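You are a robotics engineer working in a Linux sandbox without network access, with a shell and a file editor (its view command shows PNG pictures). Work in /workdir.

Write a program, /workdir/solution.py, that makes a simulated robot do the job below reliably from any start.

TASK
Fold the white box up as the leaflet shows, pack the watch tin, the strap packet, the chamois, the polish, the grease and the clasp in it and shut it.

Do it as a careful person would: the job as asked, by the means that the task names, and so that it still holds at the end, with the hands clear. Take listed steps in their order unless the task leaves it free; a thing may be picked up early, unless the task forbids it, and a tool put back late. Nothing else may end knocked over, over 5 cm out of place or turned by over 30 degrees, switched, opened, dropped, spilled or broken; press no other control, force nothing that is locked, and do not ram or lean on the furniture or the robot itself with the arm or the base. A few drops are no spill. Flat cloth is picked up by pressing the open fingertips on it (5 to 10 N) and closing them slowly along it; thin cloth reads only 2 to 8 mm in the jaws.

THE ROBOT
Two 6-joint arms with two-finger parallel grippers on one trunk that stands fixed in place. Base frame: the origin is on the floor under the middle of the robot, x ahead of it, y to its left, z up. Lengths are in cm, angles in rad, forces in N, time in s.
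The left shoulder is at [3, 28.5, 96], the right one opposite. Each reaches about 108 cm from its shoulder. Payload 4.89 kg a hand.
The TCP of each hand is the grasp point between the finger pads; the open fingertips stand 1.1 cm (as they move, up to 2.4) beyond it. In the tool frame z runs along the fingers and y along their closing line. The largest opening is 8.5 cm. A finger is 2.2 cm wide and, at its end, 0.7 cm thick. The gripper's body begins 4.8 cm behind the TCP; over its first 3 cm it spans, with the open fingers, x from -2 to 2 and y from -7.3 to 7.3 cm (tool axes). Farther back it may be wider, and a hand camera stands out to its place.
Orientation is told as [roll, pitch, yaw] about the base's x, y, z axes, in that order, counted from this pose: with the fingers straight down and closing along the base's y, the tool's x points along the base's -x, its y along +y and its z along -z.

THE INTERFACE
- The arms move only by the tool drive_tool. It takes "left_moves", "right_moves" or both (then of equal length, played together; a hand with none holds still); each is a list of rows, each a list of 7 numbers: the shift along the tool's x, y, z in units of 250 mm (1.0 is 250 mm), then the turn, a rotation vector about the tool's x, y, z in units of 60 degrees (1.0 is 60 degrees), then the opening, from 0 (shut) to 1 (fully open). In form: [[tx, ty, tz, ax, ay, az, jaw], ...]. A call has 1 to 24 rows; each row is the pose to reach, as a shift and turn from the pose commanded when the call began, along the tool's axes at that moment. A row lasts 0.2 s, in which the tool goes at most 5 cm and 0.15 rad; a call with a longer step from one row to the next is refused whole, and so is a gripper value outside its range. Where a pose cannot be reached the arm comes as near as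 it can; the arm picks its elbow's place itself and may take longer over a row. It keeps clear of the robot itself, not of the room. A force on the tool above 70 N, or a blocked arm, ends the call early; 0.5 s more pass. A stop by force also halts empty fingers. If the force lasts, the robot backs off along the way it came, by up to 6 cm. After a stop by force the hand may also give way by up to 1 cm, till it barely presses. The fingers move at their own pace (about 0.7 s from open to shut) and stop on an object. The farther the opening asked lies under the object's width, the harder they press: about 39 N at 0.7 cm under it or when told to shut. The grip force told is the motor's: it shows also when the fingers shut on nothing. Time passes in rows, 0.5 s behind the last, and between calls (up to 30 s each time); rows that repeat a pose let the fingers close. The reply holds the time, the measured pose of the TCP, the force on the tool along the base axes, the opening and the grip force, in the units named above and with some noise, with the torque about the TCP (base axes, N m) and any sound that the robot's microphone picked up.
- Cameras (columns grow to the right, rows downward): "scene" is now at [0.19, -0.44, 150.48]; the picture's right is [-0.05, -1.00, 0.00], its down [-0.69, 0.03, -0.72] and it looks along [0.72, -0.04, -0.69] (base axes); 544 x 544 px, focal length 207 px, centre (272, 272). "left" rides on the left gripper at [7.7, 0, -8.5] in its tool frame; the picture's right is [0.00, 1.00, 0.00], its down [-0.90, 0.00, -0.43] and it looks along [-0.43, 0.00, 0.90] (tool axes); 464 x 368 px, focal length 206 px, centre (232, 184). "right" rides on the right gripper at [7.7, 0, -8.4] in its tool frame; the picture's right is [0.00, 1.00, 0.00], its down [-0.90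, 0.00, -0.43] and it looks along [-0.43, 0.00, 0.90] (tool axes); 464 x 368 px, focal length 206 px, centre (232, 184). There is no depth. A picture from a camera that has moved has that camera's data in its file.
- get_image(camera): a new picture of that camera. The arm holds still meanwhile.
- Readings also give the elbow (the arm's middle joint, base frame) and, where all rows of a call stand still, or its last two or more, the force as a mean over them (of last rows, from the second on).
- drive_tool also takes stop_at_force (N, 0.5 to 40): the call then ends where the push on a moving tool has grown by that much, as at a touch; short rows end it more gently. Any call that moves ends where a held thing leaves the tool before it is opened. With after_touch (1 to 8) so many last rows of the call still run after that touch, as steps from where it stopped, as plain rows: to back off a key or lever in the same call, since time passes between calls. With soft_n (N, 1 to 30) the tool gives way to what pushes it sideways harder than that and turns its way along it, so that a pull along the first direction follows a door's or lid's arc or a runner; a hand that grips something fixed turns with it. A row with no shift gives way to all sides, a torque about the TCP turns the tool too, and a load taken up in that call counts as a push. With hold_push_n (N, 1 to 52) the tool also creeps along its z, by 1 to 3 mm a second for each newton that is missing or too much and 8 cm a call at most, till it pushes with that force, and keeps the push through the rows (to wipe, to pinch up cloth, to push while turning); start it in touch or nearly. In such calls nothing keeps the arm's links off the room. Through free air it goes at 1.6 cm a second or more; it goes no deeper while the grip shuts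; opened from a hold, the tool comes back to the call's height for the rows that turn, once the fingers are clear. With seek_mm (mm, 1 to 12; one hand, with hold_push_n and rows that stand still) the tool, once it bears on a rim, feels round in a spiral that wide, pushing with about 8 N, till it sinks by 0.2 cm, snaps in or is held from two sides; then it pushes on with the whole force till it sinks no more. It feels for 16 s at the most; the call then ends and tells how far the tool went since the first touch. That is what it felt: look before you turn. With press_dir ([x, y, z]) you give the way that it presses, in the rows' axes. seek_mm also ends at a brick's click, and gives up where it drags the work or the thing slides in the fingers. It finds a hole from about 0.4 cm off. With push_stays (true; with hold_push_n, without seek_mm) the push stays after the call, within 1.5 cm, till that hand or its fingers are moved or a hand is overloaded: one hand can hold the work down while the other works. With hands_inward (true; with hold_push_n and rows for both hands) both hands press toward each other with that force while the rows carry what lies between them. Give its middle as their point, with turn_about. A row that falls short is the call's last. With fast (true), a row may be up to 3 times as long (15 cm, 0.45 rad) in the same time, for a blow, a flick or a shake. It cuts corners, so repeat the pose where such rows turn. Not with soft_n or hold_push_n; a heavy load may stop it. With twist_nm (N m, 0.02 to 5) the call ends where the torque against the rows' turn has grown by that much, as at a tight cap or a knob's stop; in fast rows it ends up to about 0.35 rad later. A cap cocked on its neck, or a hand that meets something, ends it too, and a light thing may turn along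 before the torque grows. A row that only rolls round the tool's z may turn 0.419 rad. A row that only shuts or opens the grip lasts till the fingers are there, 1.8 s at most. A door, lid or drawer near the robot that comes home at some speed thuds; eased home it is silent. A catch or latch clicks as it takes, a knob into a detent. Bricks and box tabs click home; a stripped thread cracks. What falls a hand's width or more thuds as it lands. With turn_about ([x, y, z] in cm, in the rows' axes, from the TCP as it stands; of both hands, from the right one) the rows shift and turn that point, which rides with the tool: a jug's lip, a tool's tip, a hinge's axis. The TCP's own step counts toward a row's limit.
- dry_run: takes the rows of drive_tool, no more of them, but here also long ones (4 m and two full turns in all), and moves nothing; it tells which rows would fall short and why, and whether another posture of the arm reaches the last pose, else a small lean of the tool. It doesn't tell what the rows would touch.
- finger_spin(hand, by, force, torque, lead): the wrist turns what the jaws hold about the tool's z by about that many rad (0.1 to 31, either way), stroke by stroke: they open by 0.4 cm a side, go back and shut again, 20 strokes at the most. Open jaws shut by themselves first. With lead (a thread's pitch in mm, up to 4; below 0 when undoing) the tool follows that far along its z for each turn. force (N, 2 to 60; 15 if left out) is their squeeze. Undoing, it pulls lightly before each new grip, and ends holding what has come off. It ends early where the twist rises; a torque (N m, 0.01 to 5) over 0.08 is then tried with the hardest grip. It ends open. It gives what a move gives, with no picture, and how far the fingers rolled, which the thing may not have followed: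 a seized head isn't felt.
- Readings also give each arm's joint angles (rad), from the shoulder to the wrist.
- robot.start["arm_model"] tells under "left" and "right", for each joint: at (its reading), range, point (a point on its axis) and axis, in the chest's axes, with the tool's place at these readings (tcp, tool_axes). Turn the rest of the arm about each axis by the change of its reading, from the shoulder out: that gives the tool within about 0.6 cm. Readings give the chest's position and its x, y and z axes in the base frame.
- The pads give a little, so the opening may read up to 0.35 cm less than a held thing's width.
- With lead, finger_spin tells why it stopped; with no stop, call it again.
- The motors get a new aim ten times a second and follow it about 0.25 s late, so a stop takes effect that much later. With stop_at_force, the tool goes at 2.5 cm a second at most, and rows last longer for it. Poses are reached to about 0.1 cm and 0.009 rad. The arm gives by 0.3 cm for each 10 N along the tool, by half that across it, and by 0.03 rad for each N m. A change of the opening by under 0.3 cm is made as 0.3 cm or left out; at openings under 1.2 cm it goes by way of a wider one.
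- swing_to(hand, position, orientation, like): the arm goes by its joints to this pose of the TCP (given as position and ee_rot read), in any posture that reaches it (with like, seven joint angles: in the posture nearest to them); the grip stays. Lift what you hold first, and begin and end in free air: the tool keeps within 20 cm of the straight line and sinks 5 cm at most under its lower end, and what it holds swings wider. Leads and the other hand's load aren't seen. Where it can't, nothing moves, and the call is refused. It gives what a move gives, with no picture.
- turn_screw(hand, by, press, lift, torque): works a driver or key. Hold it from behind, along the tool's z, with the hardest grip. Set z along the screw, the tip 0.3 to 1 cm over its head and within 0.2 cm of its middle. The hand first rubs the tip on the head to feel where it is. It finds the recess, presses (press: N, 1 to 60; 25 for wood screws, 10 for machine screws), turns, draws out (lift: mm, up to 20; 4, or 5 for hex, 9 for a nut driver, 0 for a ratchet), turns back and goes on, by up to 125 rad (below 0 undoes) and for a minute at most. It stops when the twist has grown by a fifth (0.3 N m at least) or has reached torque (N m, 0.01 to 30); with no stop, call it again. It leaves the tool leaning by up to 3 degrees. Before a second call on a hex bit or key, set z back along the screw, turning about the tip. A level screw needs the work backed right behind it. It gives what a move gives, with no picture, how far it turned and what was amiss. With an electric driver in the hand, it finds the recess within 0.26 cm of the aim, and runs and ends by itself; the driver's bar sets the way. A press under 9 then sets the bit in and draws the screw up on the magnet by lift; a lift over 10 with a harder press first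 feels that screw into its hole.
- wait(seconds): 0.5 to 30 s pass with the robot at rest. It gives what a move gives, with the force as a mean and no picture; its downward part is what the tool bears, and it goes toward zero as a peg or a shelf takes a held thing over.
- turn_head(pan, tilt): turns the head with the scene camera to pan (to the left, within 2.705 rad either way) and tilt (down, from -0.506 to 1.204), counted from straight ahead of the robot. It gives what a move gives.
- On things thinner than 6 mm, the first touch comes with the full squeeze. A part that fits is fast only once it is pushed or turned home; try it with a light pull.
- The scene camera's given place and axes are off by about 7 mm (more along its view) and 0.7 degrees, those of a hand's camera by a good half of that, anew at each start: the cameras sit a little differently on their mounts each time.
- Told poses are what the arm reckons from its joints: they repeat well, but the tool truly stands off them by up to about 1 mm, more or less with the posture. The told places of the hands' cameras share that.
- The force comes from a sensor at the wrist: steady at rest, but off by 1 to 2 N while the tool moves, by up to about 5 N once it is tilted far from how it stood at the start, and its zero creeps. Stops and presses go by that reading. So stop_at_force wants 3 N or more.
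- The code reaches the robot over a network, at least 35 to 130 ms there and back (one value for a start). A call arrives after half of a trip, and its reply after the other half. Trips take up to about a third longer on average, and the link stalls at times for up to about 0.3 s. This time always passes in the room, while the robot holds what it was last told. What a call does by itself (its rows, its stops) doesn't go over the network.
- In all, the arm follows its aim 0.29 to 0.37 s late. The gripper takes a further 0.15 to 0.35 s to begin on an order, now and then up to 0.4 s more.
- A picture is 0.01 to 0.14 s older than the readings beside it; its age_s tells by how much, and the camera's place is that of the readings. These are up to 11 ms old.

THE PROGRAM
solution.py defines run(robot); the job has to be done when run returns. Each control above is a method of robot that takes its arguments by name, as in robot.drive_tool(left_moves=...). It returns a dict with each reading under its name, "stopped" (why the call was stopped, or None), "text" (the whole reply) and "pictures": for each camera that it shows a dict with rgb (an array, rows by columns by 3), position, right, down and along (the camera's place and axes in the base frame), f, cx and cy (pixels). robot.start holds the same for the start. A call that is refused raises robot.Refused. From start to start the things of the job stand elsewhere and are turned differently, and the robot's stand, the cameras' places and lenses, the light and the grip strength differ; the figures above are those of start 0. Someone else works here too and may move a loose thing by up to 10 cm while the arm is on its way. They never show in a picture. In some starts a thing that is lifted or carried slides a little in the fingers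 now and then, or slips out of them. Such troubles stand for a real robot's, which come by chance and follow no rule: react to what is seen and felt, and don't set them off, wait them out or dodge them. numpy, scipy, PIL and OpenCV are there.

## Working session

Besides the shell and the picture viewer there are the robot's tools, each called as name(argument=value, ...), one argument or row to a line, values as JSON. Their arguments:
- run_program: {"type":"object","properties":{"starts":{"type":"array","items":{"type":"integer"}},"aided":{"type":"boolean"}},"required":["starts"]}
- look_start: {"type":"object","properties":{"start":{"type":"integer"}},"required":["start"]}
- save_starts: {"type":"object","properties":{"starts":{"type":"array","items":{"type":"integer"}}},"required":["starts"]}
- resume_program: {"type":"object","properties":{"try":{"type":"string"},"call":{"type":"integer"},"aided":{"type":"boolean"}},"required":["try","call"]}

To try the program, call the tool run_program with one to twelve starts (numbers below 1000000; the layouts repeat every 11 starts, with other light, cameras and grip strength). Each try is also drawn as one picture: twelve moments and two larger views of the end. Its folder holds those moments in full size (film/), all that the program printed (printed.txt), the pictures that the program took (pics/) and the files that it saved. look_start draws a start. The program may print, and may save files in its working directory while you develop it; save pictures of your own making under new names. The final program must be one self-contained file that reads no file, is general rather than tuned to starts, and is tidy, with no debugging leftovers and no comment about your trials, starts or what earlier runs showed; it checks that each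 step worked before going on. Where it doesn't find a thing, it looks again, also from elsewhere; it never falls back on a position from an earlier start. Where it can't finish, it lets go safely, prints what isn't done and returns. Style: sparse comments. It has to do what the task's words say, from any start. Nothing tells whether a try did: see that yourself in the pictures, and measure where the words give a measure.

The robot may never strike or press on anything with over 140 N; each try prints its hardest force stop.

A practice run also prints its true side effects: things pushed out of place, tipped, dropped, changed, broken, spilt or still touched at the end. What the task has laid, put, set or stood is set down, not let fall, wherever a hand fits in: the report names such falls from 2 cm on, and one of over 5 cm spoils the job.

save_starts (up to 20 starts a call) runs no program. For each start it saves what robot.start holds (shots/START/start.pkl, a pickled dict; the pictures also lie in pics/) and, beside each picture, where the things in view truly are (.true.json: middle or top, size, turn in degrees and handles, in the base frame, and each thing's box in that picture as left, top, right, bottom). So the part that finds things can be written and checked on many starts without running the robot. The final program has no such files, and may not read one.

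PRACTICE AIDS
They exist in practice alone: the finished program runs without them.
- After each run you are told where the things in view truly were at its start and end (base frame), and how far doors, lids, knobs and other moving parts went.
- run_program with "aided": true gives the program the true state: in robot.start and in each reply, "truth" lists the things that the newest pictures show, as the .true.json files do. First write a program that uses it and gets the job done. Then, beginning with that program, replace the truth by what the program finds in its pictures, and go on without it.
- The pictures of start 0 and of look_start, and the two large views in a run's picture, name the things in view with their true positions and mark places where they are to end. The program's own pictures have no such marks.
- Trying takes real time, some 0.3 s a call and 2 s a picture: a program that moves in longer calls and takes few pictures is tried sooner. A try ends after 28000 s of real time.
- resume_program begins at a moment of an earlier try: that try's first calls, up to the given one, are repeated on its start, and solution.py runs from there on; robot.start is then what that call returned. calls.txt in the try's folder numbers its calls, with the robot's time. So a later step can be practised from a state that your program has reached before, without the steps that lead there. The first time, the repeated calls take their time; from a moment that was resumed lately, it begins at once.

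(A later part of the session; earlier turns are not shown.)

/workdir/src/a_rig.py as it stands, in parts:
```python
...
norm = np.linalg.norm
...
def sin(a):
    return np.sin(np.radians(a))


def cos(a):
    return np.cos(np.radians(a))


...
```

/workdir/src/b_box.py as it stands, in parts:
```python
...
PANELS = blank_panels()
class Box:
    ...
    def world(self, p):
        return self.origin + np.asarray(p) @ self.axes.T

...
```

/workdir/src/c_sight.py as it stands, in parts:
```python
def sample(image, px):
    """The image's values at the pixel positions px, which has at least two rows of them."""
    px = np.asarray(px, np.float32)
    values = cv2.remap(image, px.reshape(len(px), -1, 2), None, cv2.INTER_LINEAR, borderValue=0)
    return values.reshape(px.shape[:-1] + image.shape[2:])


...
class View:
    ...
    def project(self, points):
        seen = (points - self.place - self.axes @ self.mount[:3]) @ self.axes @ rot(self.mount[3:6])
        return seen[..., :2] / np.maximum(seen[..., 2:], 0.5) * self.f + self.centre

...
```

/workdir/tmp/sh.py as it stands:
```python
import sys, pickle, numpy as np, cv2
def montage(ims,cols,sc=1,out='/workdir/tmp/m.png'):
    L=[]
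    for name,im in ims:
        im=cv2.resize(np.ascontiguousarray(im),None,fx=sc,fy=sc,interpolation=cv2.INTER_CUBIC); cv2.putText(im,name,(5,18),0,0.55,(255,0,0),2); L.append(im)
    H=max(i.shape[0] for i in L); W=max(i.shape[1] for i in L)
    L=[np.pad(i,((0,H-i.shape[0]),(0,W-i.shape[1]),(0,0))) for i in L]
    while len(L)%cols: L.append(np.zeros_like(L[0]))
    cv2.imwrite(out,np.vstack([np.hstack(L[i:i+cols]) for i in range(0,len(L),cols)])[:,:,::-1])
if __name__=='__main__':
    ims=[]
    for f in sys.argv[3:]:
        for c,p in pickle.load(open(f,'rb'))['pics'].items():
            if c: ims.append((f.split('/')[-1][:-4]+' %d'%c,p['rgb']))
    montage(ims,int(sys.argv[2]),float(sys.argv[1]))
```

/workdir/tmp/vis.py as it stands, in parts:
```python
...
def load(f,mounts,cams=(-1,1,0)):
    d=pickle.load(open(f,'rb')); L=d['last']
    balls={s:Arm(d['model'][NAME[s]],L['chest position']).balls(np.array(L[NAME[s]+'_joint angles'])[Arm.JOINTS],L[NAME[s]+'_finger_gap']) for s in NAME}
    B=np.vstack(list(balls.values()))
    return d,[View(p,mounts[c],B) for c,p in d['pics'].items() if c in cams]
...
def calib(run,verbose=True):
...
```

```bash
cd /workdir; cat src/d_fold.py; cat dev/hook1.py dev/c1.py; cat tmp/vis.py
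```

```text
def outward(a):
    """The direction of a panel of the box's front that is folded up by a."""
    return np.array([0, -cos(a), sin(a)])


def backward(a):
    return np.array([0, cos(a), sin(a)])


def on_inner_wall(front, rolled, r, top_most=75):
    """The point of the inner wall's outside at r from its crease."""
    crease = [0, -HALF_V, CARD / 2] + WALL * outward(front) + TOP * outward(front + min(rolled, top_most))
    return crease + r * outward(front + rolled) - CARD / 2 * outward(front + rolled + 90)


def on_lid(back, lid, r, inward=0, u=0):
    crease = [u, HALF_V, CARD / 2] + WALL * backward(back)
    return crease + r * backward(back + lid) + inward * backward(back + lid + 90)


class Folder:
    """The hand motions that fold the box. The card springs back, so each crease is overbent."""

    def __init__(self, rig, box):
        self.rig, self.box = rig, box

    def touch_floor(self, s, u, v, lean):
        R = frame(-Z * cos(lean) + s * V * sin(lean), -s * V)
        self.rig.go(s, self.box.at([u, v, 10], R), self.box.at([u, v, 1.8], R, step=3))
        if self.rig.go(s, self.box.at([u, v, -0.8], R, step=0.3), stop_at_force=4):
            raise Failed('the fingers did not meet the card')

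    def hold_floor(self, s, u, v, lean=15):
        self.touch_floor(s, u, v, lean)
        self.rig.press(s, 26, 5, push_stays=True)

    def drag(self, s, by):
        self.touch_floor(s, 0, 1, 15)
        self.rig.go(s, *[self.rig.shifted(s, 0)] * 3, self.rig.shifted(s, by * 1.08, step=0.8), hold_push_n=8)
        self.rig.rise(s, 10)

    def carry(self, s, stations):
        """Takes the box by its raised side s and slides it through the stations."""
        rig, box, a = self.rig, self.box, self.box.state['side', s]
        up, root = s * U * cos(a) + Z * sin(a), np.array([s * HALF_U, 4, CARD / 2])
        R = box.frame(-up, -V)
        rig.go(s, box.at(root + up * 9, R, 3.4), box.at(root + up * 2, R, 3.4, 2))
        rig.grip(s, 0)
        if rig.gap(s) > 0.12:
            p, R = box.local(rig.aim[s].p), box.axes.T @ R
            ways = [Way(at.world(p + Z * 0.25), at.axes @ R) for at in stations]
            rig.go(s, *ways, ways[-1], Way(stations[-1].world(p)))
            box.state |= stations[-1].state
        rig.grip(s, 2.55)
        rig.go(s, rig.shifted(s, -7 * rig.aim[s].R[:, 2], step=3))

    def fold_side(self, s, v):
        """A fingertip comes up under the side at v, where it overhangs the table, and lays it over."""
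        box = self.box

        def behind(a, step=1.4):
            lean, r = np.clip((150 - a) * 0.6, 0, 30), np.interp(a, [60, 110], [3.7, 4.2])
            p = [s * (HALF_U + r * cos(a) + 0.15 * sin(a)), np.interp(a, [50, 120], [v, 1.5]),
                 0.15 + r * sin(a) - 0.15 * cos(a)]
            return box.at(p, box.frame(-Z * cos(lean) - s * U * sin(lean), s * U), step=step, edge=-1.1)

        R = behind(0).R
        under = [box.at([s * u, v, z], R, step=step, edge=-1.1)
                 for u, z, step in ((17, 9, 4.5), (17, 1, 4.5), (16.5, -1.5, 1.5), (15.3, -2, 1), (14.2, -1, 1))]
        self.rig.go(s, *under, *map(behind, range(0, 131, 10)), *[behind(a, 1) for a in np.linspace(135, 172, 7)])
        self.rig.go(s, *map(behind, (160, 150, 140, 130, 120, 110, 100, 93, 86, 79, 72, 60)),
                    box.at([s * 14.5, 1.5, 10], R))

    def fold_ear(self, s, e):
        """The inner finger sweeps the ear round, then the jaws close on it and the side."""
        box, out, along = self.box, s * U, e * V
        R, gap = box.frame(-Z, -V), 1.2 if e > 0 else 2.2

        def sweep(a, clear=0):
            p = [s * (HALF_U + 0.3), e * 8.2, 2] + 3.6 * (along * cos(a) - out * sin(a))
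            p += (0.15 + clear) * (out * cos(a) + along * sin(a))
            return p + out * (3.8 + 0.38 * np.clip(3 * cos(a), -1, 1)) + along * 1.1 * np.clip(3 * sin(a), -1, 1)

        pinch = np.array([s * (HALF_U + 0.15 - gap / 2), e * 5.2, 2])
        self.rig.go(s, box.at(sweep(-50, 1.5) + Z * 7, R, 6.8), box.at(sweep(-50, 1.5), R, 6.8),
                    *[box.at(sweep(a), R, 6.8, 1.8) for a in np.linspace(-50, 135, 12)],
                    box.at(pinch + out * 0.5, R, 5.3, 1), *[box.at(pinch, R, gap, 1)] * 4)
        self.rig.go(s, *[box.at(pinch + out * 0.3, R, 3.8, 1)] * 2, box.at(pinch + out * 0.3 + Z * 7, R, 3.8, 2))

    def brace(self, s):
        """One finger presses the floor down while the other keeps the side upright."""
        R = self.box.frame(-Z * cos(20) - V * sin(20), -V)
        self.rig.go(s, *[self.box.at([s * u, 5.5, z], R, 7, step, -1.1)
                         for u, z, step in ((8.75, 9, 4.5), (8.75, 1.2, 2), (6.95, 1, 0.6), (6.95, 0.4, 0.3))])
        self.rig.press(s, 35, push_stays=True)

    def roll_wall(self, s):
        """One finger raises the front wall and tips its top over while the other keeps the side
        upright. Then the jaws turn across the wall and close on it, which folds the inner wall down."""
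        box = self.box

        def spread(p, swing, tilt, gap=OPEN, step=1, pitch=0, on_side=False):
            flat = np.array([s * cos(swing), sin(swing), 0])
            y, z = flat * cos(tilt) - Z * sin(tilt), -Z * cos(tilt) - flat * sin(tilt)
            x = np.array([s * sin(swing), -cos(swing), 0])
            p = np.array(p, float)
            if on_side:
                p[0] = s * (HALF_U + 0.15 + 1.1 * abs(sin(swing))) - y[0] * (gap + 0.38)
            return box.at(p + y * (gap / 2 + 0.38), box.frame(z * cos(pitch) - x * sin(pitch), x), gap, step)

        def pusher(front, rolled, r, tilt):
            return on_inner_wall(front, rolled, r) + [s * 6.6, -1.15, 0.38 * sin(tilt)]

        ways = [spread([s * 6.6, v, z], 0, 0, step=step, pitch=30)
                for v, z, step in ((-22.5, 9, 4.5), (-22.5, -2, 3), (-19.2, -1.9, 1))]
        for f in np.linspace(0, 1, 11):
            p = pusher(80 * f, 0, 3.3, 0) - Z * 0.55 * (1 - f)
            ways.append(spread(p, 38 * f, 36 * f, step=1.6, pitch=30 - 15 * f))
        p = pusher(90, 0, 3, 36)
        self.rig.go(s, *ways, spread(p, 38, 36, pitch=15))
        self.rig.go(s, spread(p, 38, 36, step=0.4, pitch=15, on_side=True))

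        ways = []
        for rolled in range(10, 81, 10):
            p = pusher(90, rolled, np.interp(rolled, [0, 30, 60, 80], [3, 3.8, 4.3, 5]), 25)
            tilt, rest = np.degrees(np.arcsin(np.clip((p[2] - 3.4) / 8.9, 0.1, 0.62))), max(0, 1 - rolled / 60)
            ways.append(spread(p, 38 * rest, tilt, step=0.4, pitch=15 * rest, on_side=True))
        self.rig.go(s, *ways)
        p = np.array([s * (HALF_U + 0.05 - 8.88 * cos(tilt)), p[1] + 0.1, p[2] - 0.2])
        self.rig.go(s, spread(p, 0, tilt, step=0.3), *[spread(p, a, -6) for a in (0, -30, -60, -90)],
                    spread(p, -90, 15))

        def astride(rolled):
            inside = on_inner_wall(90, rolled, np.interp(rolled, [80, 130, 180], [4.2, 3.3, 2.6]), 65) + U * p[0]
            across = inside - [p[0], -HALF_V - 0.2, np.interp(rolled, [90, 140], [3.4, 2.5])]
            tilt = np.degrees(np.arcsin(unit(across)[2]))
            return spread(inside + unit(across) * 0.38, -90, tilt, norm(across), 0.3)

        self.rig.go(s, *[astride(82)] * 4)
        for first, last in ((85, 120), (125, 150), (155, 165), (170, 180)):
            self.rig.go(s, *[astride(a)._replace(jaw=astride(a + 5).jaw) for a in range(first, last + 1, 5)])

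    def seat_tabs(self, s):
        """The jaws steer the tabs over their slots and let go; the palm then pushes them home."""
        rig, box = self.rig, self.box
        R = box.frame(-Z * cos(55) - s * U * sin(55), -s * U)
        rig.heard = ''
        for v in (-8.05, -7.85, -8.25):
            if 'click' not in rig.heard:
                rig.go(s, box.at([s * 0.4, v, 2.8], R, 1.36, 0.3))
            for force, jaw in ((8, 1.36), (8, 0.4), (22, 0.4), (25, 1.36), (42, 1.36), (52, 1.36)):
                if 'click' not in rig.heard:
                    rig.press(s, force, jaw=jaw)
        rig.go(s, box.at([0, -8.3, 3.6], R, 2.1, 0.6))
        rig.rise(s, 6)
        return 'click' in rig.heard

    def hold_front_top(self, s, force):
        box, R = self.box, self.box.frame(-Z * cos(62) + V * sin(62), -V)
        self.rig.go(s, box.at([-s * 2, -8.15, 9], R), box.at([-s * 2, -8.15, 5.6], R, 0, 1.5, 1.1))
        self.rig.press(s, force, 7, push_stays=True)

    def lid_finger(self, s, p, slope, u, clear=0):
        """A fingertip from side s behind the point p of the lid."""
        behind = backward(slope - 90) * (0.15 + 0.8 * sin(slope) + clear)
        under = np.interp(slope, [0, 60, 100], [2.6, 1.6, 0]) * max(0, cos(slope))
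        R = self.box.frame(-Z * cos(40) - s * U * sin(40), s * U)
        return self.box.at(p + s * u * U + behind - Z * under, R, 0, 3)

    def lid_stroke(self, s, slope, r=None):
        r = r or np.interp(slope, [40, 160], [11.5, 9.5])
        back = min(90, slope * 0.7)
        return self.lid_finger(s, on_lid(back, slope - back, r), slope, 11.5)

    def pinch_front(self, s):
        box, R = self.box, self.box.frame(-Z, -s * U)
        p = np.array([s * 2, -8.29, 1.8])
        self.rig.go(s, box.at(p + Z * 6, R, 3), box.at(p, R, 3, 2))
        self.rig.go(s, box.at(p, R, 0.85))
        self.rig.grip(s, 0)

    def lift_lid(self, s, advance):
        """Hand s, on the front wall, tips the box so that the other can get under the lid, and then
        moves the box farther onto the table."""
        rig, box, other, held = self.rig, self.box, -s, self.rig.aim[s]
        pivot = np.array([0, -8.8, 0])

        def carried(tilt, dv, dz=0.4):
            Q = rot(box.axes @ U * tilt)
            return Way(box.world(pivot + [0, dv, dz]) + Q @ (held.p - box.world(pivot)), Q @ held.R, 0, 2)

        p = pivot + Z * 0.4 + 30.25 * backward(15)
        beside = self.lid_finger(other, p, 15, 16.5, 1.5)
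        rig.go(other, rig.shifted(other, box.axes @ [other * 0.6, 0, 1.8], step=1),
               rig.shifted(other, box.axes @ [other * 0.6, 0, 10]), box.at([other * 17, 19, 12], beside.R))
        rig.sync(other)
        rig.go(s, carried(0, 0), carried(15, 0))
        rig.go(other, beside, self.lid_finger(other, p, 15, 12.3, 1.5))
        paths = {s: [], other: []}
        for f in np.linspace(0, 1, 22)[1:]:
            tilt = 15 * (1 - f)
            p = pivot + [0, advance * f, 0.4] + 17.45 * backward(tilt) + WALL * backward(tilt + 72 * f)
            paths[s].append(carried(tilt, advance * f))
            paths[other].append(self.lid_finger(other, p + 8 * backward(tilt + 100 * f), tilt + 100 * f, 12.3 - f))
        rig.move(paths)
        rig.go(s, carried(0, advance, 0))
        box.state['x'], box.state['y'], _ = box.world(V * advance)
        rig.go(other, *[self.lid_stroke(other, a, 8) for a in range(90, 29, -10)], self.lid_stroke(other, 22))
        rig.grip(s, 3)
        rig.rise(s, 7)

    def crease_lid(self, s):
        """Bends the back wall and the lid well forward, so that they stay up."""
        self.rig.go(s, *[self.lid_stroke(s, a) for a in range(30, 161, 10)])
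        self.rig.go(s, *[self.lid_stroke(s, a) for a in range(150, 59, -10)], self.box.at([s * 20, 17, 15], self.rig.aim[s].R))

    def bend_flap(self, s):
        box, back, lid = self.box, self.box.state['back'], self.box.state['lid']

        def pinch(bent, eased=0, jaw=0, away=0, step=2):
            runs = backward(back + lid - 2 * eased + bent)
            z = -unit(runs + s * U)
            p = on_lid(back - eased, lid - eased, LID, u=s * 5) + runs * 2 - z * away
            return box.at(p, box.frame(z, s * U - runs), jaw, step)

        near = pinch(0, 0, 6.8, 4.5, 4)
        self.rig.go(s, near._replace(p=near.p + box.axes @ U * s * 4), pinch(0, 0, 6.8))
        self.rig.go(s, *[pinch(0, jaw=0.85)] * 4, *[pinch(0)] * 3)
        self.rig.go(s, *[pinch(a, a / 7) for a in range(10, 121, 10)])
        self.rig.go(s, *[pinch(a, (a - 77) / 2.4) for a in range(110, 59, -10)], *[pinch(60, -7, 3.8)] * 3,
                    pinch(60, -4, 3.8, 8, 3))

    def fold_wings(self):
        """Each wing is bent, pressed flat on the lid and set upright while the other hand holds the lid."""
        rig, box, back, lid = self.rig, self.box, self.box.state['back'], self.box.state['lid']

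        def pinch(s, bent, jaw=0, away=0, step=2):
            runs = s * U * cos(bent) + backward(back + lid + 90) * sin(bent)
            z = -backward(back + lid) * cos(44) - runs * sin(44)
            return box.at(on_lid(back, lid, 8, u=s * 9.7) + runs * 1.9 - z * away, box.frame(z, runs), jaw, step)

        def clamp(s, u, outer, inner, step=1, r=8.5):
            p = on_lid(back, lid, r, (outer + inner) / 2, s * u)
            return box.at(p, pinch(s, 0).R, inner - outer, step, -1.1)

        def beside(s, way):
            return way._replace(p=way.p + box.axes @ [s * 11, -5, 5], step=4.5)

        rig.move({s: [beside(s, pinch(s, 0, 6.8, 3))] for s in NAME})
        rig.move({s: [pinch(s, 0, 6.8, 7, 3), pinch(s, 0, 6.8)] + [pinch(s, 0, 0.85)] * 4 + [pinch(s, 0)] * 3
                  for s in NAME})
        for s in NAME:
            rig.go(s, *[pinch(s, a) for a in np.linspace(8, 108, 14)])
            rig.go(s, *[pinch(s, a) for a in np.linspace(100, 58, 6)], *[pinch(s, 58, 2.55)] * 3,
                   pinch(s, 58, 2.55, 5, 3), clamp(s, 15.5, -2, 2.1, 3, 11), clamp(s, 13, -2, 2.1, 3))
            rig.go(s, clamp(s, 9.2, -2, 2.3, 0.7), clamp(s, 8.8, -0.7, 2.3, 0.7), clamp(s, 7.5, -0.3, 2.3, 0.7))
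            rig.go(s, clamp(s, 7, -0.2, 1.7), clamp(s, 6.6, -0.2, 1), *[clamp(s, 6.4, 0.1, 0.1)] * (5 if s < 0 else 20))
        for s in NAME:
            eased = ((6.4, 1.4), (6.4, 1.4), (6.5, 2.6), (6.7, 3.6), (7, 4.6), (7.5, 5.5), (10, 5.5))
            rig.go(s, *[clamp(s, u, -0.3, inner) for u, inner in eased], clamp(s, 13, -0.5, 5.5, 2),
                   clamp(s, 15, -0.5, 5.5, 3, 11))
            rig.go(s, pinch(s, 93, 4.7, 7, 3), pinch(s, 93, 4.7), *[pinch(s, 93, 0.85)] * 3, *[pinch(s, 93)] * 3)
        rig.move({s: [pinch(s, 93, 2.55)] * 4 + [pinch(s, 93, 2.55, 7, 3), beside(s, pinch(s, 93, 2.55, 7))]
                  for s in NAME})

    def shut_lid(self, s):
        """Hand s holds the box, then tucks the flap in. The other stands the back wall up, which takes
        the wings inside, and keeps it upright with one finger while its second finger lowers the lid."""
        rig, box, other, u = self.rig, self.box, -s, -s * 8.3

        def push(back, lid, gap=0, roll=0, clear=0, out=0, r=7, step=1.2):
            p = on_lid(back, lid, r, -0.15 - clear, u + other * out)
            p += backward(-roll) * (gap / 2 + 0.75 * np.clip((180 - back - lid - roll) / 30, 0, 1))
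            return box.at(p, box.frame(-backward(90 - roll) * cos(42) + s * U * sin(42), -s * U), gap, step, 1.1)

        def corner(lid, clear=0, behind=0):
            span = [0, HALF_V + 0.2 + behind, 3.3 + clear] - on_lid(90, lid, 7, -0.15 - clear)
            return push(90, lid, norm(span), np.degrees(np.arctan2(-span[2], span[1])), clear)

        def finger(u, v, z, step, edge=0):
            return box.at([u, v, z], box.frame(-Z * cos(8) + V * sin(8), -V), 0, step, edge)

        def on_flap(bent, dv=0, step=0.6):
            end = on_lid(90, 65, LID) + FLAP * backward(155 + bent)
            return finger(u * 0.75, end[1] - 0.25 + dv, max(5.35, end[2] - 1), step, -1.1)

        back, lid = box.state['back'] - 9, box.state['lid'] - 9
        rig.go(other, push(back, lid, clear=2, out=12, r=12, step=4.5), push(back, lid, clear=2, out=4, step=3),
               push(back, lid, clear=2))
        self.hold_front_top(s, 25)
        rig.go(other, *[push(b, 24.5) for b in (40, 55, 70, 82, 91)])
        opening = ((26, 2, 8), (28, 4, 16), (30, 6, 24), (36, 8, 30), (45, 8.4, 33), (55, 8.2, 35))
        rig.go(other, *[push(91, *step) for step in opening], *[corner(65)] * 2)
        rig.go(s, rig.shifted(s, box.axes @ [0, -0.3, 1.3], step=1), rig.shifted(s, box.axes @ [0, -5, 2], step=2),
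               on_flap(60, -3, 2), on_flap(55, -0.5))
        rig.sync(s)
        rig.go(s, *map(on_flap, range(60, 106, 9)))
        rig.move({s: [finger(u * 0.75, -7.35, z, 2, -1.1) for z in (6, 5.5, 5.35, 5.35, 5.35, 5.35)],
                  other: [corner(a) for a in (68, 71, 74, 77, 80, 82)]})
        rig.go(s, finger(u * 0.75, -9.5, 6, 1), finger(u * 0.5, -9.5, 10, 2), finger(0, -6.3, 9.5, 2),
               finger(0, -6.3, 4.85, 0.6))
        rig.go(other, corner(82, 0.5, 0.5), Way(corner(82, 4, 1).p + box.axes @ [other * 12, 0, 6], step=4))
        rig.rise(s, 10)

import pickle, os, sys
AM = {'left': {'at': [0.22201, 0.49009, 0.0, 1.38754, 1.87623, 1.57132, 0.22131], 'range': [[-2.96706, 2.96706], [-1.65806, 1.95477], [0.0, 0.0], [0.03491, 2.86234], [-1.15192, 4.76475], [-2.96706, 2.96706], [-3.05433, 3.05433]], 'point': [[6.0, 42.0, 0.0], [2.96, 28.54, 0.0], [2.96, 28.54, 0.0], [25.36, 36.91, 37.5], [61.81, 28.68, 25.65], [59.02, 16.29, 25.65], [68.76, 14.1, 15.63]], 'axis': [[0.0, 0.0, -1.0], [0.2202, 0.9755, 0.0], [0.0, 0.0, 0.0], [0.2202, 0.9755, 0.0], [-0.2202, -0.9755, 0.0], [0.9755, -0.2202, -0.0015], [0.0014, -0.0008, 1.0]], 'slides': [False, False, False, False, False, False, False], 'tcp': [68.74, 14.11, 1.43], 'tool_axes': [[-1.0, 0.0007, 0.0014], [0.0007, 1.0, 0.0008], [-0.0014, 0.0008, -1.0]]}, 'right': {'at': [-0.12619, -0.12252, 0.0, 1.91794, 1.79594, 1.57149, -0.12601], 'range': [[-2.96706, 2.96706], [-1.65806, 1.95477], [0.0, 0.0], [0.03491, 2.86234], [-1.15192, 4.76475], [-2.96706, 2.96706], [-3.05433, 3.05433]], 'point': [[6.0, -42.0, 0.0], [7.74, -28.31, 0.0], [7.74, -28.31, 0.0], [0.93, -40.65, 42.18], [38.84, -45.46, 33.45], [40.44, -32.86, 33.45], [50.37, -34.13, 23.46]], 'axis': [[0.0, 0.0, 1.0], [0.1259, 0.992, 0.0], [0.0, 0.0, 0.0], [0.1259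, 0.992, 0.0], [-0.1259, -0.992, 0.0], [-0.992, 0.1259, -0.0006], [0.0005, -0.0008, -1.0]], 'slides': [False, False, False, False, False, False, False], 'tcp': [50.38, -34.14, 9.25], 'tool_axes': [[-1.0, 0.0002, -0.0005], [0.0002, 1.0, -0.0008], [0.0005, -0.0008, -1.0]]}}
def log(*a):
    with open('log.txt', 'a') as f: print(*a, file=f)
np.set_printoptions(suppress=True, precision=2, linewidth=200)
TN = {'front': 'front wall', 'top': 'wall top', 'inner': 'inner wall', 'back': 'back wall', 'lid': 'lid', 'flap': 'lid flap'}
for s_ in NAME:
    TN['side', s_] = NAME[s_] + ' side'; TN['wing', s_] = NAME[s_] + ' lid wing'
    for e_, n_ in ((-1, 'front'), (1, 'back')): TN['ear', s_, e_] = f'{NAME[s_]} {n_} ear'
def short(k): return k if isinstance(k, str) else k[0][0].upper() + ''.join('LR'[x > 0] if i == 0 else 'fb'[x > 0] for i, x in enumerate(k[1:]))
class Spy:
    """Wraps the robot: keeps the truth and counts calls."""
    def __init__(s, robot):
        s.r = robot; s.start = dict(robot.start); s.start.setdefault('arm_model', AM); s.truth = {}; s.seen = set(); s.n = 0
        s.fake = getattr(type(robot), 'fake', False); s.Refused = robot.Refused; s.note(robot.start)
    def note(s, r):
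        for t in r.get('truth') or []: s.truth[t['name']] = t; s.seen.add(t['name'])
    def __getattr__(s, k):
        def f(**kw):
            s.n += 1
            if k != 'get_image': s.seen = set()
            r = getattr(s.r, k)(**kw); s.note(r)
            if r.get('stopped'): log('  stopped', s.n, r['stopped'][:150])
            for l in r.get('text', '').splitlines():
                if l.startswith('heard'): log('  ', l)
            return r
        return f
    def box(s):
        t = s.truth['white box']; yaw = t['yaw']
        for n in ('front wall', 'back wall'):
            if 'white box ' + n in s.seen:
                a = np.array(s.truth['white box ' + n]['axis']) * (1 if n == 'back wall' else -1)
                if abs(a[2]) < 0.02: yaw += wrap(heading(a) - yaw) / 2; break
        st = dict(x=t['centre'][0], y=t['centre'][1], z=74.0, yaw=yaw)
        return st | {k: s.truth['white box ' + n]['now'] for k, n in TN.items() if 'white box ' + n in s.seen}
def fmt(st): return ' '.join(f'{short(k)}={v:.2f}' if k in ('x', 'y', 'z', 'yaw') else f'{short(k)}={v:.0f}' for k, v in st.items() if abs(v) > 1.5 or k == 'y')

LAY = {(76, -7): 59, (79, -3): 59, (82, -6): 63, (79, -10): 59, (81, -9): 59, (78, 0): 63, (79, -6): 59, (80, -16): 59, (82, 1): 59, (79, -12): 63, (75, -19): 59}
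class Tab:
    def __init__(s, e): s.edge = e
    def height_over(s, C): return (np.hypot(np.maximum(0, s.edge - C[:, 0]), np.maximum(0, C[:, 2] - 74)) - C[:, 3]).min()
class Dev:
    def __init__(self, robot):
        self.spy = Spy(robot); self.rig = Rig(self.spy); self.box = Box(0, 0, 74, 0); self.box.state |= self.spy.box(); self.fold = Folder(self.rig, self.box); self.k = 0
        self.edge = LAY[min(LAY, key=lambda k: norm(self.box.origin[:2] - k))]; self.rig.table = Tab(self.edge)
    def shoot(self, tag, *cams):
        if self.spy.fake: return
        pics = {c: self.spy.get_image(camera=NAME.get(c, 'scene'))['pictures'][NAME.get(c, 'scene')] for c in cams}
        st = self.spy.box(); self.box.state |= {k: st[k] for k in ('x', 'y', 'yaw')}
        last = {k: v for k, v in self.rig.last.items() if k not in ('pictures', 'truth')}
        self.k += 1; pickle.dump(dict(pics=pics, box=st, truth=self.spy.truth, last=last, model=self.spy.start['arm_model']), open(f'{self.k:02d}_{tag}.pkl', 'wb'))
        log(tag, self.spy.n, last['t'], fmt(st))
    def home(self, s): return self.box.eye([s * 13, -5, 33], [s * 2, 0, 0])
    def side_view(self, s): return self.box.eye([s * 27, -4, 32], [s * 2, 5, 5])
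    def aside(self, s): return Way(np.array([self.edge + 1, -s * 38, 100.0]), frame(-Z, -U), OPEN)
    def look(self, tag, *hands, view=None):
        self.rig.move({s: [(view or self.home)(s)] for s in hands})
        for s in hands: self.rig.sync(s)
        self.shoot(tag, *hands, 0)
    def survey(self):
        self.spy.turn_head(pan=0, tilt=0.85)
        for (x, y, z), (tx, ty) in (((64, 22, 114), (72, 19)), ((70, 17, 112), (93, 12)), ((76, 40, 110), (90, 41)), ((62, 42, 110), (68, 43))):
            self.rig.move({s: [eye_at(np.array([x, -s * y, z], float), np.array([tx, -s * ty, 74.0]))] for s in NAME})
            self.shoot('survey', -1, 1, *([0] if x == 62 else []))
    def over(self, s):
        c = self.box.world([0, 4, 0]); return eye_at(np.array([self.edge + 2, c[1] / 2 - s * 14, 109]), np.array([c[0], c[1], 74]))
    def tour(self):
        c = self.box.world([0, 6, 0]); e = self.edge
        for s in NAME:
            self.rig.go(-s, self.aside(-s))
            for place, up in (([e + 6, -s * 8, 100], s * V), ([e + 1, -s * 10, 112], -U), ([e + 10, -s * 20, 98], -s * V), ([e - 4, -s * 3, 94], -U)):
                self.rig.go(s, eye_at(np.array(place, float), np.array([c[0], (c[1] + place[1]) / 2, 74]), up)); self.shoot('tour', s)
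            self.rig.go(s, self.aside(s))
        self.shoot('tour', 0)
    def first(self):
        f, rig, box = self.fold, self.rig, self.box
        s = -1 if cos(box.state['yaw']) > 0 else 1
        for k in range(3):
            by = U * (self.edge - 3.6 - box.world([s * 15.05, 5.5, 0])[0])
            if norm(by) < 0.7: break
            f.drag(-s, by); box.state['x'] += by[0]; self.look('dragged', -s, view=self.over)
        f.hold_floor(-s, -s * 4, -6.5, 28); log('held', rig.tip(-s)); self.look('held', s, view=self.over); f.fold_side(s, 5.5); self.look('side', s, view=self.over)
        rig.rise(-s, 10); rig.go(-s, self.aside(-s))
        st = box.state; st['side', s] = 82; turn = wrap(-90 - st['yaw'])
        f.carry(s, [box.changed(dict(x=np.interp(k, [0, 0.6], [st['x'], self.edge + 3.6]), y=np.interp(k, [0.5, 1], [st['y'], 0]), yaw=st['yaw'] + turn * min(1, k * 1.15))) for k in np.linspace(0, 1, 24)])
        self.look('turned', s)
        return s
    def tray(self):
        f, rig = self.fold, self.rig
        s = self.first()
        f.hold_floor(s, s * 2.5, 1.5); self.look('held', -s); f.fold_side(-s, -7); self.look('side', -s)
        for e in (1, -1): f.fold_ear(-s, e)
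        self.look('ears', -s); rig.rise(s, 10); rig.go(s, self.aside(s))
        f.hold_floor(-s, -s * 5, 3); self.look('held', s)
        for e in (1, -1): f.fold_ear(s, e)
        self.look('ears', s); rig.rise(-s, 10); rig.go(1, self.aside(1))
        f.brace(-1); self.look('braced', 1); f.roll_wall(1); log('seated', f.seat_tabs(1)); self.look('wall', 1)
    def lid(self):
        f, rig, box = self.fold, self.rig, self.box
        f.pinch_front(1); log('gap', rig.gap(1)); f.lift_lid(1, max(70, self.edge + 9.2) - box.state['x']); log('reckoned', fmt(box.state)); self.shoot('lifted', 0)
        f.hold_front_top(1, 30); f.crease_lid(-1); self.look('creased', -1, view=self.side_view)
        box.state |= dict(back=44, lid=34)
        f.bend_flap(-1); rig.rise(1, 6); self.look('flap', -1, 1, view=self.side_view)
        f.fold_wings(); self.look('wings', -1, 1, view=self.side_view)
    def shut(self):
        self.fold.shut_lid(1); self.look('shut', -1, 1, view=self.side_view); self.look('shut', -1, 1)
def run(robot):
    d = Dev(robot)
    try: d.survey(); d.tour(); d.tray(); d.lid(); d.shut()
    except Failed as e:
        import traceback; print('FAILED', e, [f'{f.name}:{f.lineno}' for f in traceback.extract_tb(e.__traceback__)][1:-2]); log('FAILED', e)
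import sys,glob,time; sys.path[:0]=['/workdir','/workdir/tmp']
from solution import *
from sh import montage
def load(f,mounts,cams=(-1,1,0)):
    d=pickle.load(open(f,'rb')); L=d['last']
    balls={s:Arm(d['model'][NAME[s]],L['chest position']).balls(np.array(L[NAME[s]+'_joint angles'])[Arm.JOINTS],L[NAME[s]+'_finger_gap']) for s in NAME}
    B=np.vstack(list(balls.values()))
    return d,[View(p,mounts[c],B) for c,p in d['pics'].items() if c in cams]
def draw(v,box,sc=2):
    im=cv2.resize((v.rgb*(0.5+0.5*v.free[...,None])).astype(np.uint8),None,fx=sc,fy=sc,interpolation=cv2.INTER_CUBIC)
    e,ok=v.match(box,2); o=v.outline(box); r=v.misfit(box,e)
    for p,k,x in zip(o.px,ok,r): cv2.circle(im,tuple(np.int32((p+0.5)*sc*16-8)),16,(0,255,0) if k and abs(x)<1 else (255,255,0) if k else (255,0,0),-1,cv2.LINE_AA,4)
    return im
def calib(run,verbose=True):
    mounts={c:np.zeros(7) for c in (-1,1,0)}; views=[]
    for f in sorted(glob.glob(run+'/*survey.pkl')+glob.glob(run+'/*tour.pkl')):
        d,v=load(f,mounts,(-1,1)); views+=v
    box=Box(80,0,74,0); t=time.time()
    search(box,views,range(0,360,4),30); t1=time.time(); c=fmt(box.state)
    q0=fit(box,views,PLACE,reaches=(12,8))
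    q=fit(box,views,PLACE|dict(z=1),[mounts[-1],mounts[1]],(9,6,4,3,2,2))
    if verbose: print(run,c,'|',fmt(box.state),'| true',fmt(d['box']),'q %.2f %.2f t %.1f %.1f'%(q0,q,t1-t,time.time()-t1)); print('   ',mounts[-1],mounts[1])
    return box,views,mounts
if __name__=='__main__':
    for run in sys.argv[1:]:
        box,views,mounts=calib(run)
        print('    rms',np.array([np.std((lambda e,ok:v.misfit(box,e)[ok])(*v.match(box,2))) for v in views]))
    montage([('',draw(views[k],box)) for k in (0,3,8,13)],2)
```

```bash
cd /workdir; cat > tmp/ortho.py <<'E'
import sys; sys.path[:0]=['/workdir','/workdir/tmp']
from vis import *
ims=[]
for run in sys.argv[1:]:
    box,views,mounts=calib(run)
    c=0.05; us=np.arange(-18,18,c); vs=np.arange(37,-22,-c)
    P=np.stack(np.meshgrid(us,vs,[0.3]),-1)[:,:,0]; W=box.world(P)
    tot=0;ws=0
    for v in views:
        px=v.project(W); to=v.place-W
        w=sample(v.free,px)*(to[...,2]/norm(to,axis=2)**2*40)**6
        im=sample(v.rgb,px); m=np.percentile(v.rgb[...,2][v.pale>0.5],80) if (v.pale>0.5).any() else 200
        tot=tot+w[...,None]*im*200/m; ws=ws+w
    im=np.clip(tot/(ws[...,None]+1e-9),0,255).astype(np.uint8).copy()
    def px(p): return np.int32(np.array([(p[0]+18)/c,(37-p[1])/c]))
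    for n,(pa,h,r,o) in PANELS.items():
        cv2.polylines(im,[np.array([px(p) for p in o])],True,(255,0,0),1)
    for u in range(-16,17,2): cv2.putText(im,str(u),tuple(px((u-0.3,-21))),0,0.4,(255,255,0))
    for v in range(-20,37,2): cv2.putText(im,str(v),tuple(px((-17.8,v-0.2))),0,0.4,(255,255,0))
    ims.append(im)
cv2.imwrite('tmp/m.png',np.hstack(ims)[...,::-1])
E
python3 tmp/ortho.py runs/048_start2 runs/048_start7
```

```text
runs/048_start2 x=82.50 y=-6.00 z=74.00 yaw=32.00 | x=82.38 y=-6.25 z=74.09 yaw=30.53 | true x=82.40 y=-6.30 z=74.00 yaw=31.00 q 0.54 0.80 t 0.5 0.8
    [-0.27 -0.01  0.4  -0.3   0.03  0.26 -0.28] [-0.16 -0.33 -0.18 -0.44  0.11 -0.23 -0.25]
runs/048_start7 x=80.50 y=-17.00 z=74.00 yaw=20.00 | x=80.00 y=-16.80 z=74.21 yaw=19.72 | true x=80.00 y=-16.50 z=74.00 yaw=19.94 q 0.52 0.80 t 0.4 0.8
    [ 0.17  0.09 -0.19  0.11  0.06  0.37 -0.22] [ 0.04  0.37 -0.73  0.55  0.27 -0.47 -0.52]
```

View /workdir/tmp/m.png

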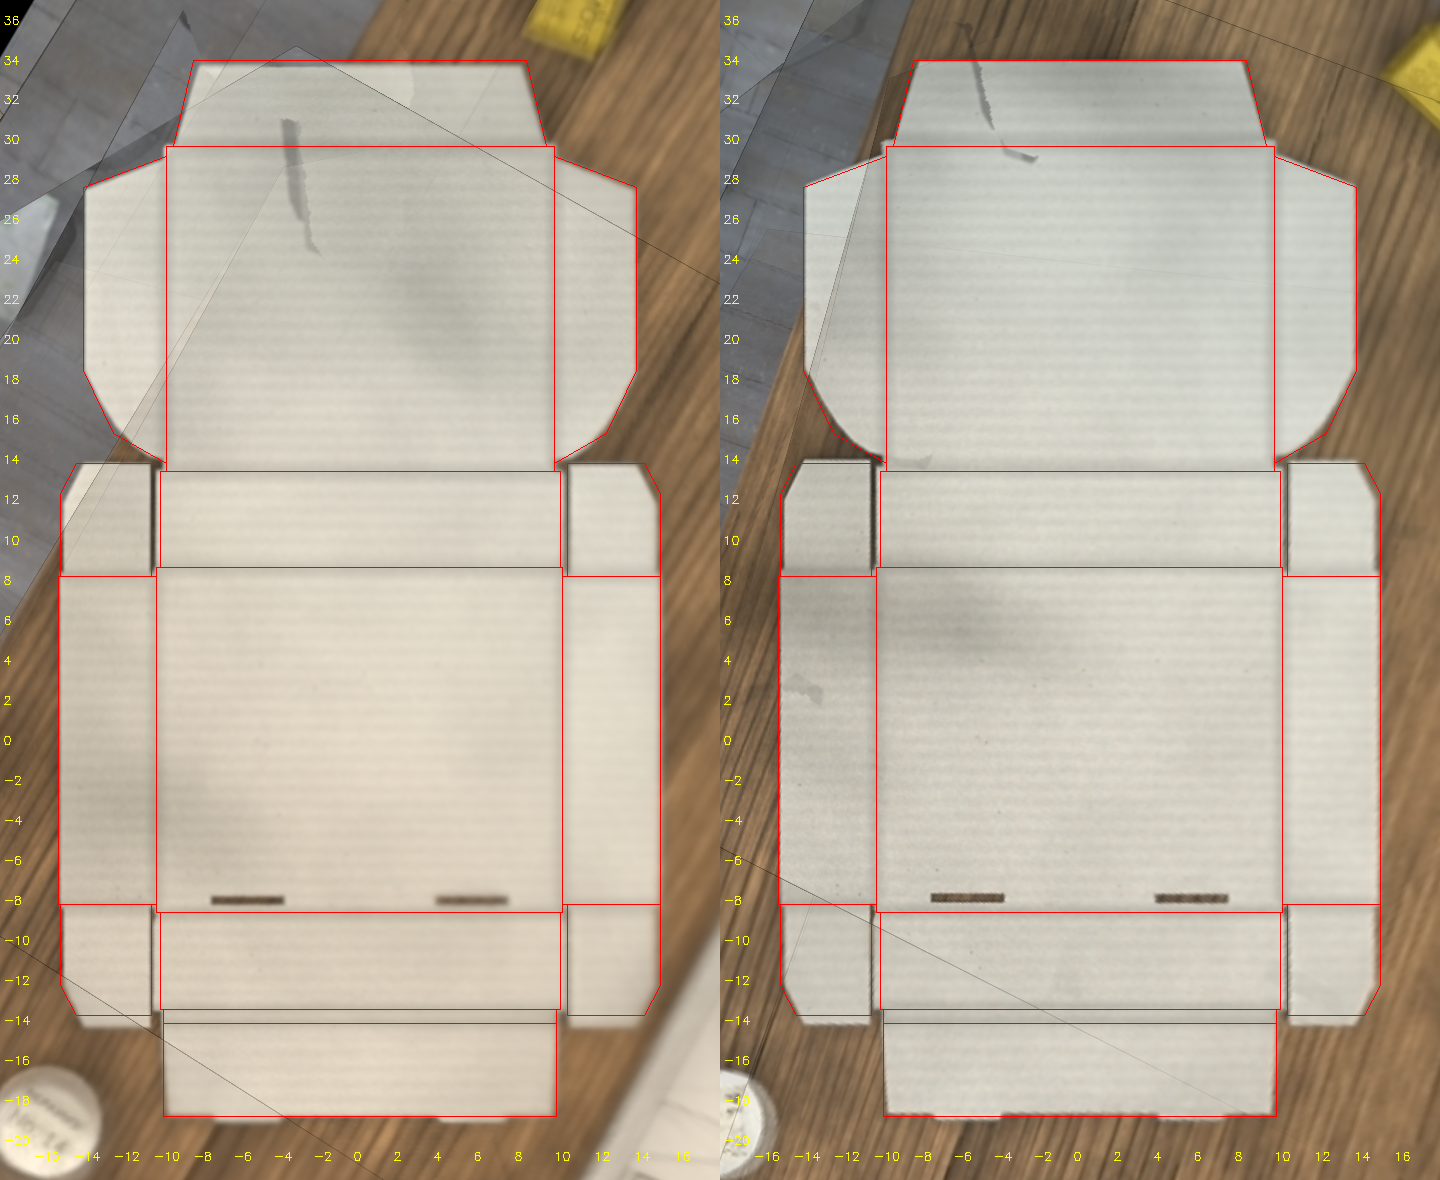

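```bash
cd /workdir; python3 - <<'E'
import pickle,numpy as np
d=pickle.load(open('runs/048_start9/13_tour.pkl','rb'))
for k,v in d['truth'].items():
    if 'white box' in k: print({a:b for a,b in v.items() if a not in('box',)})
E
python3 - <<'E'
import json,glob
for k in range(11):
    f=glob.glob(f'/workdir/shots/{k}/pics/*scene.true.json')[0]
    t=json.load(open(f)); t=t if isinstance(t,list) else t.get('things',t)
    print(k,[(x.get('size'),x.get('centre'),x.get('yaw')) for x in t if x['name']=='white box'])
E
```

```text
{'name': 'white box', 'centre': [79.4, -11.5, 74.1], 'size': [20.3, 17.3, 0.3], 'yaw': 161.0, 'tilt': 0, 'foot_top_z': [74.0, 74.3]}
{'name': 'white box inside', 'top': [79.4, -11.6, 74.3], 'size': [17.6, 13.6], 'yaw': 161.0}
{'name': 'white box right front ear', 'centre': [71.3, 3.3, 74.1], 'handles': [[72.4, 5.3, 74.1]], 'moves': 'turns', 'axis': [0.94, -0.33, 0.0], 'pivot': [70.2, 0.5, 74.1], 'now': -0.0, 'shut_open': [90.0, 0.0]}
{'name': 'white box right side', 'centre': [67.6, -7.4, 74.1], 'moves': 'turns', 'axis': [0.33, 0.94, 0.0], 'pivot': [69.8, -8.2, 74.1], 'now': 0.0, 'shut_open': [90.0, 0.0]}
{'name': 'white box right back ear', 'centre': [64.0, -17.8, 74.1], 'handles': [[63.7, -19.9, 74.1]], 'moves': 'turns', 'axis': [-0.94, 0.33, 0.0], 'pivot': [64.8, -15.2, 74.1], 'now': 0.0, 'shut_open': [90.0, 0.0]}
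{'name': 'white box wall top', 'centre': [84.0, 1.6, 74.1], 'moves': 'turns', 'axis': [0.94, -0.33, 0.0], 'pivot': [83.8, 1.2, 74.1], 'now': -0.0, 'shut_open': [90.0, 0.0]}
{'name': 'white box back wall', 'centre': [75.8, -22.0, 74.1], 'moves': 'turns', 'axis': [-0.94, 0.33, 0.0], 'pivot': [76.6, -19.7, 74.1], 'now': -0.0, 'shut_open': [90.0, 0.0]}
{'name': 'white box lid', 'centre': [72.3, -31.9, 74.1], 'moves': 'turns', 'axis': [-0.94, 0.33, 0.0], 'pivot': [75.0, -24.2, 74.1], 'now': -0.0, 'shut_open': [90.0, 0.0]}
{'name': 'white box right lid wing', 'centre': [61.3, -28.4, 74.1], 'handles': [[59.7, -29.0, 74.1]], 'moves': 'turns', 'axis': [0.33, 0.94, 0.0], 'pivot': [63.2, -28.7, 74.1], 'now': 0.0, 'shut_open': [90.0, 0.0]}
{'name': 'white box left back ear', 'centre': [87.7, -26.0, 74.1], 'handles': [[86.1, -27.6, 74.1]], 'moves': 'turns', 'axis': [-0.94, 0.33, 0.0], 'pivot': [88.6, -23.5, 74.1], 'now': 0.0, 'shut_open': [90.0, 0.0]}
{'name': 'white box left lid wing', 'centre': [83.1, -36.0, 74.1], 'handles': [[84.1, -37.5, 74.1]], 'moves': 'turns', 'axis': [-0.33, -0.94, 0.0], 'pivot': [81.5, -35.1, 74.1], 'now': 0.0, 'shut_open': [90.0, 0.0]}
{'name': 'white box left side', 'centre': [91.3, -15.6, 74.1], 'moves': 'turns', 'axis': [-0.33, -0.94, 0.0], 'pivot': [89.0, -14.8, 74.1], 'now': 0.0, 'shut_open': [90.0, 0.0]}
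{'name': 'white box inner wall', 'centre': [84.8, 4.1, 74.1], 'handles': [[85.4, 5.6, 74.1]], 'moves': 'turns', 'axis': [0.94, -0.33, 0.0], 'pivot': [84.1, 1.9, 74.1], 'now': -0.0, 'shut_open': [90.0, 0.0]}
{'name': 'white box front wall', 'centre': [83.1, -1.0, 74.1], 'moves': 'turns', 'axis': [0.94, -0.33, 0.0], 'pivot': [82.3, -3.3, 74.1], 'now': -0.0, 'shut_open': [90.0, 0.0]}
{'name': 'white box lid flap', 'centre': [69.0, -41.5, 74.1], 'handles': [[68.6, -42.6, 74.1]], 'moves': 'turns', 'axis': [-0.94, 0.33, 0.0], 'pivot': [69.7, -39.6, 74.1], 'now': 0.0, 'shut_open': [90.0, 0.0]}
0 [([20.3, 17.3, 0.3], [75.9, -7.0, 74.1], -23.0)]
1 [([20.3, 17.3, 0.3], [79.3, -3.1, 74.1], -17.0)]
2 [([20.3, 17.3, 0.3], [82.4, -6.3, 74.1], 31.0)]
3 [([20.3, 17.3, 0.3], [79.3, -10.2, 74.1], 12.0)]
4 [([20.3, 17.3, 0.3], [80.7, -9.0, 74.1], -11.0)]
5 [([20.3, 17.3, 0.3], [78.4, 0.1, 74.1], -14.0)]
6 [([20.3, 17.3, 0.3], [79.2, -5.7, 74.1], -6.0)]
7 [([20.3, 17.3, 0.3], [80.0, -16.5, 74.1], 20.0)]
8 [([20.3, 17.3, 0.3], [82.5, 1.3, 74.1], -4.0)]
9 [([20.3, 17.3, 0.3], [79.4, -11.5, 74.1], 161.0)]
10 [([20.3, 17.3, 0.3], [75.4, -19.4, 74.1], -17.0)]
```

```bash
cd /workdir; cat > tmp/hinges.py <<'E'
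import json,glob,numpy as np,pickle
from scipy.optimize import least_squares
obs=[];P0=[]
for k in range(11):
    T={}
    for f in glob.glob(f'/workdir/shots/{k}/pics/*.true.json'):
        t=json.load(open(f)); t=t if isinstance(t,list) else t.get('things',t)
        T.update({x['name']:x for x in t})
    b=T['white box']; P0.append([*b['centre'][:2],b['yaw']])
    for n,x in T.items():
        if n.startswith('white box') and 'centre' in x:
            obs.append((k,n+' c',x['centre'][:2]))
            if 'pivot' in x: obs.append((k,n+' p',x['pivot'][:2]))
names=sorted({o[1] for o in obs}); P0=np.array(P0,float)
def R(a): a=np.radians(a); return np.array([[np.cos(a),-np.sin(a)],[np.sin(a),np.cos(a)]])
def res(x):
    P=x[:33].reshape(11,3); L=x[33:].reshape(-1,2)
    r=[P[k,:2]+R(P[k,2])@L[names.index(n)]-p for k,n,p in obs]
    return np.r_[np.ravel(r),10*L[names.index('white box c')],10*L[names.index('white box lid flap p')][0]-10*L[names.index('white box inner wall p')][0]]
s=least_squares(res,np.r_[P0.ravel(),np.zeros(2*len(names))]+1e-3)
P=s.x[:33].reshape(11,3); L=s.x[33:].reshape(-1,2)
np.set_printoptions(precision=3,suppress=True)
for n,l in zip(names,L): print(n,l)
print(P,np.std(s.fun)); pickle.dump(P,open('tmp/poses.pkl','wb'))
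E
python3 tmp/hinges.py
```

```text
white box back wall c [-0.004 11.072]
white box back wall p [0.015 8.695]
white box c [-0.  0.]
white box front wall c [  0.015 -11.088]
white box front wall p [-0.002 -8.673]
white box inner wall c [  0.004 -16.498]
white box inner wall p [ -0.001 -14.14 ]
white box left back ear c [-12.55   11.014]
white box left back ear p [-12.622   8.316]
white box left front ear c [-12.526 -11.25 ]
white box left front ear p [-12.625  -8.341]
white box left lid wing c [-11.585  21.921]
white box left lid wing p [-9.723 21.63 ]
white box left side c [-12.56   -0.004]
white box left side p [-10.14   -0.009]
white box lid c [-0.007 21.613]
white box lid flap c [-0.002 31.738]
white box lid flap p [-0.001 29.738]
white box lid p [-0.012 13.458]
white box right back ear c [12.557 11.027]
white box right back ear p [12.626  8.322]
white box right front ear c [ 12.538 -11.294]
white box right front ear p [12.663 -8.301]
white box right lid wing c [11.564 21.985]
white box right lid wing p [ 9.703 21.642]
white box right side c [12.532  0.018]
white box right side p [10.191  0.054]
white box wall top c [  0.018 -13.824]
white box wall top p [  0.019 -13.448]
[[ 75.929  -7.016 -22.708]
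 [ 79.305  -3.092 -16.866]
 [ 82.427  -6.299  30.55 ]
 [ 79.336 -10.155  11.764]
 [ 80.669  -9.017 -11.08 ]
 [ 78.435   0.136 -14.47 ]
 [ 79.163  -5.663  -6.212]
 [ 79.976 -16.529  19.801]
 [ 82.495   1.265  -4.306]
 [ 79.446 -11.488 160.875]
 [ 75.413 -19.407 -16.578]] 0.024186771562597124
```

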